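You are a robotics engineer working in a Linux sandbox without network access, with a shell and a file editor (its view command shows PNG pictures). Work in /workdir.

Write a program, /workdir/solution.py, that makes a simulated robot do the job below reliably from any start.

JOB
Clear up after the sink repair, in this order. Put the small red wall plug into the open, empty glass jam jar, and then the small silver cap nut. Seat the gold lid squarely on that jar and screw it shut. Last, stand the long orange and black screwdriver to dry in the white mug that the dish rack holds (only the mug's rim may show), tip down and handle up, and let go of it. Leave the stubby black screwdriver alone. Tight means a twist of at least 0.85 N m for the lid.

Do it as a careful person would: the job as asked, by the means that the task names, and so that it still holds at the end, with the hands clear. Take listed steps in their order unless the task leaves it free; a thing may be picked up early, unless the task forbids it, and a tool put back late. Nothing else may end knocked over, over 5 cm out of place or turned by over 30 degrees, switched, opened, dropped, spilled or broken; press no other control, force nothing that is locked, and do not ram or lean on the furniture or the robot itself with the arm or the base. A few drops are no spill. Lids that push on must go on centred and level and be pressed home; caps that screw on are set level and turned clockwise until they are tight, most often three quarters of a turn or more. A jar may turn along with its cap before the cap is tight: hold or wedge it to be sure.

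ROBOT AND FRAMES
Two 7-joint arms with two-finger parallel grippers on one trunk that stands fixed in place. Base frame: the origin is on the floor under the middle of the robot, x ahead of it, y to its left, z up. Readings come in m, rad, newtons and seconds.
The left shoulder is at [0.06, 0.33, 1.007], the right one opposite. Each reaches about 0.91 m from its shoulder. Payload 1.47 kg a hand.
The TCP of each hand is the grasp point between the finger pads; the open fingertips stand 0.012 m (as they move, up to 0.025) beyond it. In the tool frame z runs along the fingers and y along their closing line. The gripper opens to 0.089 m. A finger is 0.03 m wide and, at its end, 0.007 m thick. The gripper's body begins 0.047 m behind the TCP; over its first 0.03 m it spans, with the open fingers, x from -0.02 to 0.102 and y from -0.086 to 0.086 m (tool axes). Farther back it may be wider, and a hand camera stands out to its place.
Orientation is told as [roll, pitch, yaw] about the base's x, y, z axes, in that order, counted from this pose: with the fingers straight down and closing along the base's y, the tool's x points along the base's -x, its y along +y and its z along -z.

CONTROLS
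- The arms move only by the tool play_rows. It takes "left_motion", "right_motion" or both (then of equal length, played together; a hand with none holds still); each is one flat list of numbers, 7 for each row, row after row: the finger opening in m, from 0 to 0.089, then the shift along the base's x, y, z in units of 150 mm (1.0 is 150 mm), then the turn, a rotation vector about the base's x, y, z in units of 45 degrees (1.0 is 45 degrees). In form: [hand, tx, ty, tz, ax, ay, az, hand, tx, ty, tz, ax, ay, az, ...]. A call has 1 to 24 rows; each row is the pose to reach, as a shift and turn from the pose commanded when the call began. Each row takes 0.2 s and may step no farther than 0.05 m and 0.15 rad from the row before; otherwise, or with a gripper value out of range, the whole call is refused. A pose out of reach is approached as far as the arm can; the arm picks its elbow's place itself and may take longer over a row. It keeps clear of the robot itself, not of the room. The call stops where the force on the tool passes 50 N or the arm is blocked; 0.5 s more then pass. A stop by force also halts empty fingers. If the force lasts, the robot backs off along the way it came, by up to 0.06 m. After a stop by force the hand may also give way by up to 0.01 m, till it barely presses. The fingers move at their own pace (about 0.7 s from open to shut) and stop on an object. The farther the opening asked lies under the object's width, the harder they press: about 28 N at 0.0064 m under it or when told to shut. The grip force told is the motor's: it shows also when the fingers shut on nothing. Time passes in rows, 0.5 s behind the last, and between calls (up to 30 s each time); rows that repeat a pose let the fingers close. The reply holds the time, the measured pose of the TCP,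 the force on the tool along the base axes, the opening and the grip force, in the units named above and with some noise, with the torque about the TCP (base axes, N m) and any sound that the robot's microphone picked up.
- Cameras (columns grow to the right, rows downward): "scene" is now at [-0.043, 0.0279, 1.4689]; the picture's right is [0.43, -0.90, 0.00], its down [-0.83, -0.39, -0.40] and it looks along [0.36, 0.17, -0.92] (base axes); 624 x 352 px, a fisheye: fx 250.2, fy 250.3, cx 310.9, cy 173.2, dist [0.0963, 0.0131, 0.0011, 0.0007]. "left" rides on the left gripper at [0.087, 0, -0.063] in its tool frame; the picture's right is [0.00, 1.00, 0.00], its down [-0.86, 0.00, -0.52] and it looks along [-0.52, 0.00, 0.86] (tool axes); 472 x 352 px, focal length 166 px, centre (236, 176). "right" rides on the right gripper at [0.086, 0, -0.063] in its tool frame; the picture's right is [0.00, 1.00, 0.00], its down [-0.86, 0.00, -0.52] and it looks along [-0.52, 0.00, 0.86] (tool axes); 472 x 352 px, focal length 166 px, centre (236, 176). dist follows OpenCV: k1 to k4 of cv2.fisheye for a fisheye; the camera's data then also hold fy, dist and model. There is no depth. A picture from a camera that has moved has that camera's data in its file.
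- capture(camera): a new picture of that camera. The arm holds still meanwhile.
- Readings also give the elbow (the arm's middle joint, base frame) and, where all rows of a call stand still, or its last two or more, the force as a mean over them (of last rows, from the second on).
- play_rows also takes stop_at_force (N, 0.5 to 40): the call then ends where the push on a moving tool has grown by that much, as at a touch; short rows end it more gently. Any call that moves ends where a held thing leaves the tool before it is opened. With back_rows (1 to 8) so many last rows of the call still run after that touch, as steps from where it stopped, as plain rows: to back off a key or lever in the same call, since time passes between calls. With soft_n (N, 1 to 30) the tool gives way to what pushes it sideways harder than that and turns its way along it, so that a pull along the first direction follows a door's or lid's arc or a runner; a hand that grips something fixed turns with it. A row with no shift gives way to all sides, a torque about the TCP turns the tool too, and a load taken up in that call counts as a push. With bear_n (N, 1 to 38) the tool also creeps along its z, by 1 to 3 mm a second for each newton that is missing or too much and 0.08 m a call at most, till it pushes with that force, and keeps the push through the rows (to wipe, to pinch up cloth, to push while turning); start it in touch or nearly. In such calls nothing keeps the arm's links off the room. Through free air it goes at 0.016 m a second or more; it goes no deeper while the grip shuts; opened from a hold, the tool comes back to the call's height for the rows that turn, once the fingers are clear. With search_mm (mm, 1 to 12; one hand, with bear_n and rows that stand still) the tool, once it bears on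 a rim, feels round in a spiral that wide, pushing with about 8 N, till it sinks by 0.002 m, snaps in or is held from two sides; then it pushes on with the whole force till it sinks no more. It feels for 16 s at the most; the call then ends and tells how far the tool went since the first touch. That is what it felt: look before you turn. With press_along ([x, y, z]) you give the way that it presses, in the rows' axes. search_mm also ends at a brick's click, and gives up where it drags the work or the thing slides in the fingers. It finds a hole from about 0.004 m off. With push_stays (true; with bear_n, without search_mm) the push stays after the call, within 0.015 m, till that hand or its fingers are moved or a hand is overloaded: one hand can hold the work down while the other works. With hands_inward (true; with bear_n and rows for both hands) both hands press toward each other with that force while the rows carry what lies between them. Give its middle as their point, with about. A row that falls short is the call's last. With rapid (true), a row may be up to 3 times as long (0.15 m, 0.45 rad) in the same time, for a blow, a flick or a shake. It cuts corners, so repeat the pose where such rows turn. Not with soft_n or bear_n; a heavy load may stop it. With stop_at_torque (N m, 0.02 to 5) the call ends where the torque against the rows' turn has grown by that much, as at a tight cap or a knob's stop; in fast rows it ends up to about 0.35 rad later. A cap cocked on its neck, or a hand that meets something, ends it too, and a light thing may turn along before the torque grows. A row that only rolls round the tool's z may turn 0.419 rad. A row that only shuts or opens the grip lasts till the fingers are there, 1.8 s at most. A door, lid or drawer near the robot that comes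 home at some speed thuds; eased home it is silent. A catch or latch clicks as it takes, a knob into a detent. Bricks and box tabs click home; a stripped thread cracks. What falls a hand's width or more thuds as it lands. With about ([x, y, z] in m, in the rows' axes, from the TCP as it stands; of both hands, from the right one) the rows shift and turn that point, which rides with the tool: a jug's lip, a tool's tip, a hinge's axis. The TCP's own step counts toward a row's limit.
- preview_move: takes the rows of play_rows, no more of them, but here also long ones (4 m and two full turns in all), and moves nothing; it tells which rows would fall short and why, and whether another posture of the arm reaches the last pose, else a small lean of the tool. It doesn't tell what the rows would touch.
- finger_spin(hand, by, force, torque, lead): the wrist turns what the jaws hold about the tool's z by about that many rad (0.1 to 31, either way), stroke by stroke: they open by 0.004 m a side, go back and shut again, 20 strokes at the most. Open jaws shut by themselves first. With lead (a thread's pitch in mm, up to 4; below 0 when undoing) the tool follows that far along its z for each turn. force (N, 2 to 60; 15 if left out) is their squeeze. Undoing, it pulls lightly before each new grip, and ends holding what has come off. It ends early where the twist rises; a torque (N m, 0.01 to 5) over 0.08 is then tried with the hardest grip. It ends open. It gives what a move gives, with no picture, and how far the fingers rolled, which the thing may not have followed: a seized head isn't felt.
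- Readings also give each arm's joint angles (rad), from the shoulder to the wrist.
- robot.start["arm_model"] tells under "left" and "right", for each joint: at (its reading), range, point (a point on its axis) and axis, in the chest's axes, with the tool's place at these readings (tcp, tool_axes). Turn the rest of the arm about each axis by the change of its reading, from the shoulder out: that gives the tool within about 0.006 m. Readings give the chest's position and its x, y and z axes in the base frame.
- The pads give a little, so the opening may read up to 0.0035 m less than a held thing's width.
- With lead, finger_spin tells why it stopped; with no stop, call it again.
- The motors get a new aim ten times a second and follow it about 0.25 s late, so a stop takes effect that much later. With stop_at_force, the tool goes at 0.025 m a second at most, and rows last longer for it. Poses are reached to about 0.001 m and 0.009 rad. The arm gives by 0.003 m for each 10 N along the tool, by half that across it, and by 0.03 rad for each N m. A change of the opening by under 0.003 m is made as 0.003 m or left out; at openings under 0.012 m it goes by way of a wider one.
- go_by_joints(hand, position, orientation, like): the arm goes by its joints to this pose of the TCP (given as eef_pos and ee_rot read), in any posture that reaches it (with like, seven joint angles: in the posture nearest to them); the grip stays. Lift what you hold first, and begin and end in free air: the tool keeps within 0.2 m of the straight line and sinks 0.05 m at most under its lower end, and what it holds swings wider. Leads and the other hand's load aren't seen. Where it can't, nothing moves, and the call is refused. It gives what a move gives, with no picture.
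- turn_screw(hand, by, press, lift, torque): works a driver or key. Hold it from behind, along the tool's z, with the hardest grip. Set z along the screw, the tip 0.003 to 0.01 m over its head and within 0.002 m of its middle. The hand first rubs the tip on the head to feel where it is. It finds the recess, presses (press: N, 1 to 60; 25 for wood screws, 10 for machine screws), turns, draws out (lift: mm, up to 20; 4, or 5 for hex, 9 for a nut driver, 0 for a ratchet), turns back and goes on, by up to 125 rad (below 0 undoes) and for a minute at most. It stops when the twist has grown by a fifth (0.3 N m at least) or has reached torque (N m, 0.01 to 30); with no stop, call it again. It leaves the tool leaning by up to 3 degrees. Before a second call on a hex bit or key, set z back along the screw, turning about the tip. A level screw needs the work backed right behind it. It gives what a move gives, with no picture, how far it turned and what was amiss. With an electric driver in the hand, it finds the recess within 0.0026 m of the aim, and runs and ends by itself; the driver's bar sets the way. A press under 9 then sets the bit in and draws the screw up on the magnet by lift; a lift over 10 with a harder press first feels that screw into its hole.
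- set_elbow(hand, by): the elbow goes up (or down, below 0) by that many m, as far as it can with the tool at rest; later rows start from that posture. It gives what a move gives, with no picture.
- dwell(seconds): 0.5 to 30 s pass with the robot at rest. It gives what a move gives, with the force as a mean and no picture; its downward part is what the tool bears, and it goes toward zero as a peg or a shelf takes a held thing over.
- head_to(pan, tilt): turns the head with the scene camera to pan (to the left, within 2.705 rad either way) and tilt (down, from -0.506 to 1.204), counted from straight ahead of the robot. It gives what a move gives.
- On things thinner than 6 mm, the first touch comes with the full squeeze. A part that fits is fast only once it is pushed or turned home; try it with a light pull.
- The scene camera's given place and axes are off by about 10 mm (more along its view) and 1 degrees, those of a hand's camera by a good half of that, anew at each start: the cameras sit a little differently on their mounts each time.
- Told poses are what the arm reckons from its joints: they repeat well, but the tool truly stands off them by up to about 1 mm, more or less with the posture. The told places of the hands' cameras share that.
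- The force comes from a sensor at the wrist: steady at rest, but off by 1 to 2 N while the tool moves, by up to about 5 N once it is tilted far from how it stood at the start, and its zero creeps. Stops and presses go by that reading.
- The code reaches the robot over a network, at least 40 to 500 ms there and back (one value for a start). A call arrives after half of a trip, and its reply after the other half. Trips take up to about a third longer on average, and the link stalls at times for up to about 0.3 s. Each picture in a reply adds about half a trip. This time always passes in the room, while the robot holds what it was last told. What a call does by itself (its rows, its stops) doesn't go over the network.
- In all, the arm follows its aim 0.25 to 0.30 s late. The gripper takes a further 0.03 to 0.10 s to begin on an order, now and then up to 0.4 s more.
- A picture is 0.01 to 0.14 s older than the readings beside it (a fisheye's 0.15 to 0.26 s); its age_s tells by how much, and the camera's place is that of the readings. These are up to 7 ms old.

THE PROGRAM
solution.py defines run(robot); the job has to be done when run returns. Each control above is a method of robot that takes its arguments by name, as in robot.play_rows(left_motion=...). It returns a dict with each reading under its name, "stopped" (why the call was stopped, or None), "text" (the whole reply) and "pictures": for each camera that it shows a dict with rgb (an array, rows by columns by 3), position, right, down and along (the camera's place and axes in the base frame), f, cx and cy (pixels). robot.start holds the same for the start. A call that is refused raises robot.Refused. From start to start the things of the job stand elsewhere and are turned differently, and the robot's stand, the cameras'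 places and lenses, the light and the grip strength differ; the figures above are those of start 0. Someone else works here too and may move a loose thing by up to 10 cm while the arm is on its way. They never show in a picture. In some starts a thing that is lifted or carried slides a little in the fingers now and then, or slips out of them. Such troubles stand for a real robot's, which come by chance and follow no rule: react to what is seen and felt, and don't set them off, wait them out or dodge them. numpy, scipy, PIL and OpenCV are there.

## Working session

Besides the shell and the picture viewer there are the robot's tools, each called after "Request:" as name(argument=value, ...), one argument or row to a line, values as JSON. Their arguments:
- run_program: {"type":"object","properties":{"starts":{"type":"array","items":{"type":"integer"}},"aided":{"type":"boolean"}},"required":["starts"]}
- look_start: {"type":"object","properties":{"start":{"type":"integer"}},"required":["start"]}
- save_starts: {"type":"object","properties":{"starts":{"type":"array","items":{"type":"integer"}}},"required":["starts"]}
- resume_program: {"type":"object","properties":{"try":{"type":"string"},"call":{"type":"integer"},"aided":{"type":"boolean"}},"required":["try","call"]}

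Start 0 reads:
time: 0.0
left_eef_pos: [0.3555, 0.164, 1.2192]
left_ee_rot: [-0.002, 0.0, 0.0]
left_force: [0.0, 0.0, 0.0]
left_moment: [0.0, 0.0, 0.0]
left_grip_width: 0.0888
left_finger_force: 0.0
left_joint angles: [0.726, -0.342, -0.152, 1.641, -0.052, 1.838, -2.573]
left_elbow: [0.0279, 0.3689, 1.2999]
right_eef_pos: [0.2963, -0.121, 1.2775]
right_ee_rot: [0.002, 0.002, 0.0]
right_force: [0.0, 0.0, 0.0]
right_moment: [0.0, 0.0, 0.0]
right_grip_width: 0.0888
right_finger_force: 0.0
right_joint angles: [0.695, -0.288, 0.019, 1.4, 0.01, 2.032, -2.426]
right_elbow: [0.0339, -0.3501, 1.3029]
chest position: [-0.0, -0.0, 1.007]
chest axes: [[1.0, 0.0, 0.0], [0.0, 1.0, 0.0], [0.0, 0.0, 1.0]]
head pan, tilt: [0.442, 1.155]
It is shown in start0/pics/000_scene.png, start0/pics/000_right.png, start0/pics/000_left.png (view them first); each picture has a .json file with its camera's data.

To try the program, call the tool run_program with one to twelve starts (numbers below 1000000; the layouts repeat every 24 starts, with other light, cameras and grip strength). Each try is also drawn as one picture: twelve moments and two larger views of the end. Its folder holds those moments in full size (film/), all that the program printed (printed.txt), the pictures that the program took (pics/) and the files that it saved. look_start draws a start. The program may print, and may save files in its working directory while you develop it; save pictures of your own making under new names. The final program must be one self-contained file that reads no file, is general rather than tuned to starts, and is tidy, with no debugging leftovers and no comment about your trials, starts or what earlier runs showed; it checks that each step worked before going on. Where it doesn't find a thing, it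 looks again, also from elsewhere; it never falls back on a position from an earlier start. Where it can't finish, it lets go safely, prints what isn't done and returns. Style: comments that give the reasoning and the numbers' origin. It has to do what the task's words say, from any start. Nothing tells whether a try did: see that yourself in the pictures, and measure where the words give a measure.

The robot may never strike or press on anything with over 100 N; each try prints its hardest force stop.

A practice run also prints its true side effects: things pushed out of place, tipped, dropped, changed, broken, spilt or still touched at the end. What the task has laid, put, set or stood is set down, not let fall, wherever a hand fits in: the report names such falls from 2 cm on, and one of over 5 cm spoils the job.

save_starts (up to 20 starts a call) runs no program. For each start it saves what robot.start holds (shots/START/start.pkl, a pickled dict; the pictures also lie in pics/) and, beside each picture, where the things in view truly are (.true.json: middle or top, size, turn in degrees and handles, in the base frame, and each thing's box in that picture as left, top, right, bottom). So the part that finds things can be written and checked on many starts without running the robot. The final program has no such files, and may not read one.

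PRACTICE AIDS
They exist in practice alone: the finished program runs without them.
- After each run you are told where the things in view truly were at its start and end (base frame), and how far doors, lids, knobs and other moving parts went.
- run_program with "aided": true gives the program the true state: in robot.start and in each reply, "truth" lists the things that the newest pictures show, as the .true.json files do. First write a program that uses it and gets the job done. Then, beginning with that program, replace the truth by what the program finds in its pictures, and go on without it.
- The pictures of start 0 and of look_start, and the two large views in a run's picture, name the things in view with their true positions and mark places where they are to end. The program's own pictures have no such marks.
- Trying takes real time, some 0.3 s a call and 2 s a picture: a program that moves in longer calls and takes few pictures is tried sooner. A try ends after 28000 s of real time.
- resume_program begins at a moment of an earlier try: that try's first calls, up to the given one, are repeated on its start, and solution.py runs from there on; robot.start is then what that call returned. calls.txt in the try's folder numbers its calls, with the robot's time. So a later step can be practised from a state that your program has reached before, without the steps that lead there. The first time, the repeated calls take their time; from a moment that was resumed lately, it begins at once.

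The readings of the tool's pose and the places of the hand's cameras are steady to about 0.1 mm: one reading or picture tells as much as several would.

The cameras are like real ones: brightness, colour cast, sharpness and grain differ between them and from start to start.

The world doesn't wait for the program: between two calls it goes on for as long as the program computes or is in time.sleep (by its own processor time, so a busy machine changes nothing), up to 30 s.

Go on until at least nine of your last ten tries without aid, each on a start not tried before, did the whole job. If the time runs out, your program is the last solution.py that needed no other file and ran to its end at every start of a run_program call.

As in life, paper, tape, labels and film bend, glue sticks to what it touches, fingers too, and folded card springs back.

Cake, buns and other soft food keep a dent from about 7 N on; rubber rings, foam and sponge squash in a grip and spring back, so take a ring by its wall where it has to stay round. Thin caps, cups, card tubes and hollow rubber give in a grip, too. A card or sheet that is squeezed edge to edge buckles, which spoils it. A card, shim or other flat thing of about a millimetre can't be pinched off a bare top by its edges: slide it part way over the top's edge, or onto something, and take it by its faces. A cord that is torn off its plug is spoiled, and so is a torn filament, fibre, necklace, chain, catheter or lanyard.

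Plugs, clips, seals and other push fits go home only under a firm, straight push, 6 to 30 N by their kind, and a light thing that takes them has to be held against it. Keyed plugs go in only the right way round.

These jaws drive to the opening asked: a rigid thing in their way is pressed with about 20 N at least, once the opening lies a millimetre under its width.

```bash
cd /workdir; ls -laR . | head -50; cat start0/pics/*.json; nproc; free -g; python3 -c "import cv2, scipy, numpy, sys; print(cv2.__version__, scipy.__version__, numpy.__version__, sys.version)"; pip list 2>/dev/null
```

```text
.:
total 16
drwxr-xr-x  4 agent agent 4096 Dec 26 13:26 .
drwxr-xr-x 22 root  root  4096 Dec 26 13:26 ..
drwxr-xr-x  2 agent agent 4096 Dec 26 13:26 pics
drwxr-xr-x  3 agent agent 4096 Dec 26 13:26 start0

./pics:
total 8
drwxr-xr-x 2 agent agent 4096 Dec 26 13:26 .
drwxr-xr-x 4 agent agent 4096 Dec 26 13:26 ..

./start0:
total 12
drwxr-xr-x 3 agent agent 4096 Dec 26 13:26 .
drwxr-xr-x 4 agent agent 4096 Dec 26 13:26 ..
drwxr-xr-x 2 agent agent 4096 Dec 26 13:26 pics

./start0/pics:
total 820
drwxr-xr-x 2 agent agent   4096 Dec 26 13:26 .
drwxr-xr-x 3 agent agent   4096 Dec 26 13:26 ..
-rw-r--r-- 1 agent agent    196 Jan  1  1970 000_left.json
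-rw-r--r-- 1 agent agent 228967 Jan  1  1970 000_left.png
-rw-r--r-- 1 agent agent    191 Jan  1  1970 000_right.json
-rw-r--r-- 1 agent agent 232833 Jan  1  1970 000_right.png
-rw-r--r-- 1 agent agent    272 Jan  1  1970 000_scene.json
-rw-r--r-- 1 agent agent 355050 Jan  1  1970 000_scene.png
{"position": [0.2692, 0.1636, 1.2816], "right": [-0.0008, 1.0, -0.002], "down": [0.8564, 0.0018, 0.5164], "along": [0.5164, -0.0013, -0.8564], "f": 166.4, "cx": 236.0, "cy": 176.0, "age_s": 0.077}{"position": [0.21, -0.1213, 1.3401], "right": [-0.001, 1.0, 0.0016], "down": [0.8578, -0.0, 0.5141], "along": [0.5141, 0.0019, -0.8578], "f": 166.4, "cx": 236.0, "cy": 176.0, "age_s": 0.087}{"position": [-0.043, 0.0279, 1.4689], "right": [0.4281, -0.9037, 0.0], "down": [-0.8271, -0.3918, -0.403], "along": [0.3643, 0.1725, -0.9152], "f": 250.2, "cx": 310.9, "cy": 173.2, "fy": 250.3, "dist": [0.0963, 0.0131, 0.0011, 0.0007], "model": "fisheye", "age_s": 0.247}2
               total        used        free      shared  buff/cache   available
Mem:               3           0           3           0           0           3
Swap:              0           0           0
4.12.0 1.16.1 2.3.5 3.13.15 (main, Aug  5 2026, 12:25:43) [GCC 15.3.0]
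```

View /workdir/start0/pics/000_scene.png

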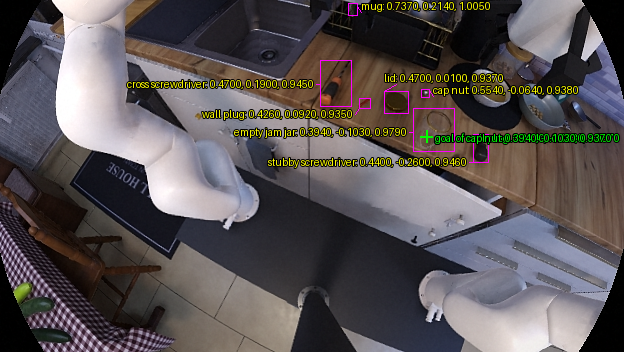

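View /workdir/start0/pics/000_right.png

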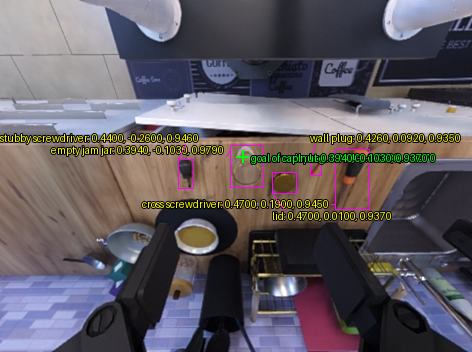

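View /workdir/start0/pics/000_left.png

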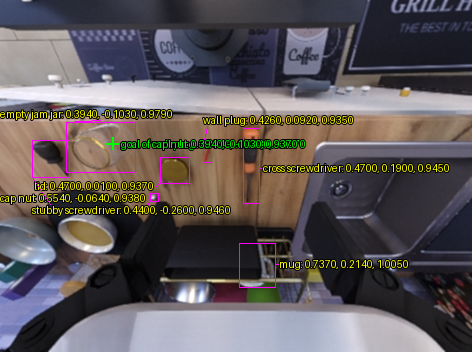

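Request:
save_starts(
  starts=[0,1,2,3,4,5,6,7,8,9,10,11,12,13,14,15,16,17,18,19],
)

```text
shots/0: start.pkl, pics/000_scene.true.json, pics/000_right.true.json, pics/000_left.true.json
shots/1: start.pkl, pics/000_scene.true.json, pics/000_right.true.json, pics/000_left.true.json
shots/2: start.pkl, pics/000_scene.true.json, pics/000_right.true.json, pics/000_left.true.json
shots/3: start.pkl, pics/000_scene.true.json, pics/000_right.true.json, pics/000_left.true.json
shots/4: start.pkl, pics/000_scene.true.json, pics/000_right.true.json, pics/000_left.true.json
shots/5: start.pkl, pics/000_scene.true.json, pics/000_right.true.json, pics/000_left.true.json
shots/6: start.pkl, pics/000_scene.true.json, pics/000_right.true.json, pics/000_left.true.json
shots/7: start.pkl, pics/000_scene.true.json, pics/000_right.true.json, pics/000_left.true.json
shots/8: start.pkl, pics/000_scene.true.json, pics/000_right.true.json, pics/000_left.true.json
shots/9: start.pkl, pics/000_scene.true.json, pics/000_right.true.json, pics/000_left.true.json
shots/10: start.pkl, pics/000_scene.true.json, pics/000_right.true.json, pics/000_left.true.json
shots/11: start.pkl, pics/000_scene.true.json, pics/000_right.true.json, pics/000_left.true.json
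shots/12: start.pkl, pics/000_scene.true.json, pics/000_right.true.json, pics/000_left.true.json
shots/13: start.pkl, pics/000_scene.true.json, pics/000_right.true.json, pics/000_left.true.json
shots/14: start.pkl, pics/000_scene.true.json, pics/000_right.true.json, pics/000_left.true.json
shots/15: start.pkl, pics/000_scene.true.json, pics/000_right.true.json, pics/000_left.true.json
shots/16: start.pkl, pics/000_scene.true.json, pics/000_right.true.json, pics/000_left.true.json
shots/17: start.pkl, pics/000_scene.true.json, pics/000_right.true.json, pics/000_left.true.json
shots/18: start.pkl, pics/000_scene.true.json, pics/000_right.true.json, pics/000_left.true.json
shots/19: start.pkl, pics/000_scene.true.json, pics/000_right.true.json, pics/000_left.true.json
```

Request:
save_starts(
  starts=[20,21,22,23,24,25,26,27,48,49],
)

```text
shots/20: start.pkl, pics/000_scene.true.json, pics/000_right.true.json, pics/000_left.true.json
shots/21: start.pkl, pics/000_scene.true.json, pics/000_right.true.json, pics/000_left.true.json
shots/22: start.pkl, pics/000_scene.true.json, pics/000_right.true.json, pics/000_left.true.json
shots/23: start.pkl, pics/000_scene.true.json, pics/000_right.true.json, pics/000_left.true.json
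shots/24: start.pkl, pics/000_scene.true.json, pics/000_right.true.json, pics/000_left.true.json
shots/25: start.pkl, pics/000_scene.true.json, pics/000_right.true.json, pics/000_left.true.json
shots/26: start.pkl, pics/000_scene.true.json, pics/000_right.true.json, pics/000_left.true.json
shots/27: start.pkl, pics/000_scene.true.json, pics/000_right.true.json, pics/000_left.true.json
shots/48: start.pkl, pics/000_scene.true.json, pics/000_right.true.json, pics/000_left.true.json
shots/49: start.pkl, pics/000_scene.true.json, pics/000_right.true.json, pics/000_left.true.json
```

```bash
cd /workdir; ls -R shots/0; for f in shots/0/pics/*.true.json; do echo $f; cat $f; echo; done; python3 -c "
import pickle
d=pickle.load(open('shots/0/start.pkl','rb'))
for k,v in d.items():
    if k=='pictures':
        for c,p in v.items(): print(c,{kk:(vv if kk!='rgb' else vv.shape) for kk,vv in p.items()})
    else: print(k,':',v)
"
```

```text
shots/0:
pics
start.pkl

shots/0/pics:
000_left.json
000_left.png
000_left.true.json
000_right.json
000_right.png
000_right.true.json
000_scene.json
000_scene.png
000_scene.true.json
shots/0/pics/000_left.true.json
{"time_s": 0.0, "things": [{"name": "wall plug", "centre": [0.426, 0.092, 0.935], "size": [0.009, 0.04, 0.01], "yaw": -113.0, "tilt": 1, "foot_top_z": [0.929, 0.94], "box": [203, 145, 211, 162]}, {"name": "empty jam jar", "centre": [0.394, -0.103, 0.979], "size": [0.076, 0.076, 0.098], "yaw": -117.0, "tilt": 0, "foot_top_z": [0.93, 1.028], "box": [66, 122, 135, 172]}, {"name": "cap nut", "centre": [0.554, -0.064, 0.938], "size": [0.017, 0.02, 0.016], "yaw": -40.0, "tilt": 0, "foot_top_z": [0.93, 0.946], "box": [150, 193, 158, 201]}, {"name": "cross screwdriver", "centre": [0.47, 0.19, 0.945], "size": [0.204, 0.034, 0.031], "yaw": 0.0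, "tilt": 0, "foot_top_z": [0.93, 0.961], "handles": [[0.414, 0.19, 0.945]], "box": [243, 128, 259, 203]}, {"name": "lid", "centre": [0.47, 0.01, 0.937], "size": [0.065, 0.064, 0.015], "yaw": 0.0, "tilt": 0, "foot_top_z": [0.93, 0.945], "box": [160, 157, 189, 183]}, {"name": "stubby screwdriver", "centre": [0.44, -0.26, 0.946], "size": [0.095, 0.036, 0.033], "yaw": 0.0, "tilt": 0, "foot_top_z": [0.93, 0.963], "handles": [[0.414, -0.26, 0.946]], "box": [32, 140, 69, 177]}, {"name": "mug", "centre": [0.737, 0.214, 1.005], "size": [0.106, 0.089, 0.093], "yaw": 100.0, "tilt": 0, "foot_top_z": [0.958, 1.051], "handles": [[0.765, 0.263, 1.011]], "box": [239, 243, 275, 287]}]}
shots/0/pics/000_right.true.json
{"time_s": 0.0, "things": [{"name": "wall plug", "centre": [0.426, 0.092, 0.935], "size": [0.009, 0.04, 0.01], "yaw": -113.0, "tilt": 1, "foot_top_z": [0.929, 0.94], "box": [310, 162, 321, 175]}, {"name": "empty jam jar", "centre": [0.394, -0.103, 0.979], "size": [0.076, 0.076, 0.098], "yaw": -117.0, "tilt": 0, "foot_top_z": [0.93, 1.028], "box": [230, 145, 263, 187]}, {"name": "cap nut", "centre": [0.554, -0.064, 0.938], "size": [0.017, 0.02, 0.016], "yaw": -40.0, "tilt": 0, "foot_top_z": [0.93, 0.946]}, {"name": "cross screwdriver", "centre": [0.47, 0.19, 0.945], "size": [0.204, 0.034, 0.031], "yaw": 0.0, "tilt": 0, "foot_top_z": [0.93, 0.961], "handles": [[0.414, 0.19, 0.945]], "box": [335, 149, 369, 209]}, {"name": "lid", "centre": [0.47, 0.01, 0.937], "size": [0.065, 0.064, 0.015], "yaw": 0.0, "tilt": 0, "foot_top_z": [0.93, 0.945], "box": [272, 172, 296, 193]}, {"name": "stubby screwdriver", "centre": [0.44, -0.26, 0.946], "size": [0.095, 0.036, 0.033], "yaw": 0.0, "tilt": 0, "foot_top_z": [0.93, 0.963], "handles": [[0.414, -0.26, 0.946]], "box": [178, 159, 193, 188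]}, {"name": "mug", "centre": [0.737, 0.214, 1.005], "size": [0.106, 0.089, 0.093], "yaw": 100.0, "tilt": 0, "foot_top_z": [0.958, 1.051], "handles": [[0.765, 0.263, 1.011]]}]}
shots/0/pics/000_scene.true.json
{"time_s": 0.0, "things": [{"name": "wall plug", "centre": [0.426, 0.092, 0.935], "size": [0.009, 0.04, 0.01], "yaw": -113.0, "tilt": 1, "foot_top_z": [0.929, 0.94], "box": [359, 98, 370, 108]}, {"name": "empty jam jar", "centre": [0.394, -0.103, 0.979], "size": [0.076, 0.076, 0.098], "yaw": -117.0, "tilt": 0, "foot_top_z": [0.93, 1.028], "box": [413, 108, 454, 151]}, {"name": "cap nut", "centre": [0.554, -0.064, 0.938], "size": [0.017, 0.02, 0.016], "yaw": -40.0, "tilt": 0, "foot_top_z": [0.93, 0.946], "box": [421, 89, 429, 97]}, {"name": "cross screwdriver", "centre": [0.47, 0.19, 0.945], "size": [0.204, 0.034, 0.031], "yaw": 0.0, "tilt": 0, "foot_top_z": [0.93, 0.961], "handles": [[0.414, 0.19, 0.945]], "box": [320, 60, 351, 106]}, {"name": "lid", "centre": [0.47, 0.01, 0.937], "size": [0.065, 0.064, 0.015], "yaw": 0.0, "tilt": 0, "foot_top_z": [0.93, 0.945], "box": [384, 91, 408, 113]}, {"name": "stubby screwdriver", "centre": [0.44, -0.26, 0.946], "size": [0.095, 0.036, 0.033], "yaw": 0.0, "tilt": 0, "foot_top_z": [0.93, 0.963], "handles": [[0.414, -0.26, 0.946]], "box": [473, 134, 488, 162]}, {"name": "mug", "centre": [0.737, 0.214, 1.005], "size": [0.106, 0.089, 0.093], "yaw": 100.0, "tilt": 0, "foot_top_z": [0.958, 1.051], "handles": [[0.765, 0.263, 1.011]], "box": [348, 3, 357, 15]}]}
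stopped : None
text : time: 0.0
left_eef_pos: [0.3555, 0.164, 1.2192]
left_ee_rot: [-0.002, 0.0, 0.0]
left_force: [0.0, 0.0, 0.0]
left_moment: [0.0, 0.0, 0.0]
left_grip_width: 0.0888
left_finger_force: 0.0
left_joint angles: [0.726, -0.342, -0.152, 1.641, -0.052, 1.838, -2.573]
left_elbow: [0.0279, 0.3689, 1.2999]
right_eef_pos: [0.2963, -0.121, 1.2775]
right_ee_rot: [0.002, 0.002, 0.0]
right_force: [0.0, 0.0, 0.0]
right_moment: [0.0, 0.0, 0.0]
right_grip_width: 0.0888
right_finger_force: 0.0
right_joint angles: [0.695, -0.288, 0.019, 1.4, 0.01, 2.032, -2.426]
right_elbow: [0.0339, -0.3501, 1.3029]
chest position: [-0.0, -0.0, 1.007]
chest axes: [[1.0, 0.0, 0.0], [0.0, 1.0, 0.0], [0.0, 0.0, 1.0]]
head pan, tilt: [0.442, 1.155]
time : 0.0
left_eef_pos : [0.3555, 0.164, 1.2192]
left_ee_rot : [-0.002, 0.0, 0.0]
left_force : [0.0, 0.0, 0.0]
left_moment : [0.0, 0.0, 0.0]
left_grip_width : 0.0888
left_finger_force : 0.0
left_joint angles : [0.726, -0.342, -0.152, 1.641, -0.052, 1.838, -2.573]
left_elbow : [0.0279, 0.3689, 1.2999]
right_eef_pos : [0.2963, -0.121, 1.2775]
right_ee_rot : [0.002, 0.002, 0.0]
right_force : [0.0, 0.0, 0.0]
right_moment : [0.0, 0.0, 0.0]
right_grip_width : 0.0888
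right_finger_force : 0.0
right_joint angles : [0.695, -0.288, 0.019, 1.4, 0.01, 2.032, -2.426]
right_elbow : [0.0339, -0.3501, 1.3029]
chest position : [-0.0, -0.0, 1.007]
chest axes : [[1.0, 0.0, 0.0], [0.0, 1.0, 0.0], [0.0, 0.0, 1.0]]
head pan, tilt : [0.442, 1.155]
scene {'position': array([-0.043 ,  0.0279,  1.4689]), 'right': array([ 0.4281, -0.9037,  0.    ]), 'down': array([-0.8271, -0.3918, -0.403 ]), 'along': array([ 0.3643,  0.1725, -0.9152]), 'f': 250.2, 'cx': 310.9, 'cy': 173.2, 'fy': 250.3, 'dist': array([0.0963, 0.0131, 0.0011, 0.0007]), 'model': 'fisheye', 'age_s': 0.247, 'rgb': (352, 624, 3)}
right {'position': array([ 0.21  , -0.1213,  1.3401]), 'right': array([-0.001 ,  1.    ,  0.0016]), 'down': array([ 0.8578, -0.    ,  0.5141]), 'along': array([ 0.5141,  0.0019, -0.8578]), 'f': 166.4, 'cx': 236.0, 'cy': 176.0, 'age_s': 0.087, 'rgb': (352, 472, 3)}
left {'position': array([0.2692, 0.1636, 1.2816]), 'right': array([-8.e-04,  1.e+00, -2.e-03]), 'down': array([0.8564, 0.0018, 0.5164]), 'along': array([ 0.5164, -0.0013, -0.8564]), 'f': 166.4, 'cx': 236.0, 'cy': 176.0, 'age_s': 0.077, 'rgb': (352, 472, 3)}
arm_model : {'left': {'at': [0.72588, -0.34208, -0.15149, 1.64061, -0.05149, 1.83853, -2.57262], 'range': [[-3.05433, 3.05433], [-2.02458, 2.05949], [-3.05433, 3.05433], [-0.05236, 3.15905], [-3.05433, 3.05433], [-1.65806, 3.10669], [-3.05433, 3.05433]], 'point': [[0.06, 0.33, 0.0], [0.06, 0.33, 0.0], [-0.0135, 0.3952, 0.276], [0.0283, 0.3687, 0.2934], [0.2914, 0.2053, 0.4588], [0.2914, 0.2053, 0.4588], [0.3554, 0.1642, 0.3619]], 'axis': [[0.0, 0.0, -1.0], [0.6638, 0.7479, 0.0], [0.2509, -0.2227, -0.9421], [0.5498, 0.8338, -0.0507], [-0.8123, 0.5195, -0.265], [0.539, 0.8423, -0.001], [0.0001, 0.0011, 1.0]], 'slides': [False, False, False, False, False, False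, False], 'tcp': [0.3554, 0.164, 0.2121], 'tool_axes': [[-1.0, 0.0003, 0.0001], [0.0003, 1.0, -0.0011], [-0.0001, -0.0011, -1.0]]}, 'right': {'at': [0.69394, -0.28885, 0.01833, 1.39993, 0.00977, 2.03069, -2.42531], 'range': [[-3.05433, 3.05433], [-2.02458, 2.05949], [-3.05433, 3.05433], [-0.05236, 3.15905], [-3.05433, 3.05433], [-1.65806, 3.10669], [-3.05433, 3.05433]], 'point': [[0.06, -0.33, 0.0], [0.06, -0.33, 0.0], [-0.0041, -0.3834, 0.2809], [0.0339, -0.3504, 0.2958], [0.2396, -0.1715, 0.5172], [0.2396, -0.1715, 0.5172], [0.2967, -0.1214, 0.4202]], 'axis': [[0.0, 0.0, 1.0], [-0.6396, 0.7687, 0.0], [-0.2189, -0.1821, 0.9586], [-0.6531, 0.7573, -0.0052], [0.6772, 0.5871, 0.4435], [-0.6564, 0.7544, 0.0035], [-0.0026, 0.0024, -1.0]], 'slides': [False, False, False, False, False, False, False], 'tcp': [0.2963, -0.1211, 0.2704], 'tool_axes': [[-1.0, 0.0003, 0.0026], [0.0003, 1.0, 0.0024], [-0.0026, 0.0024, -1.0]]}}
```

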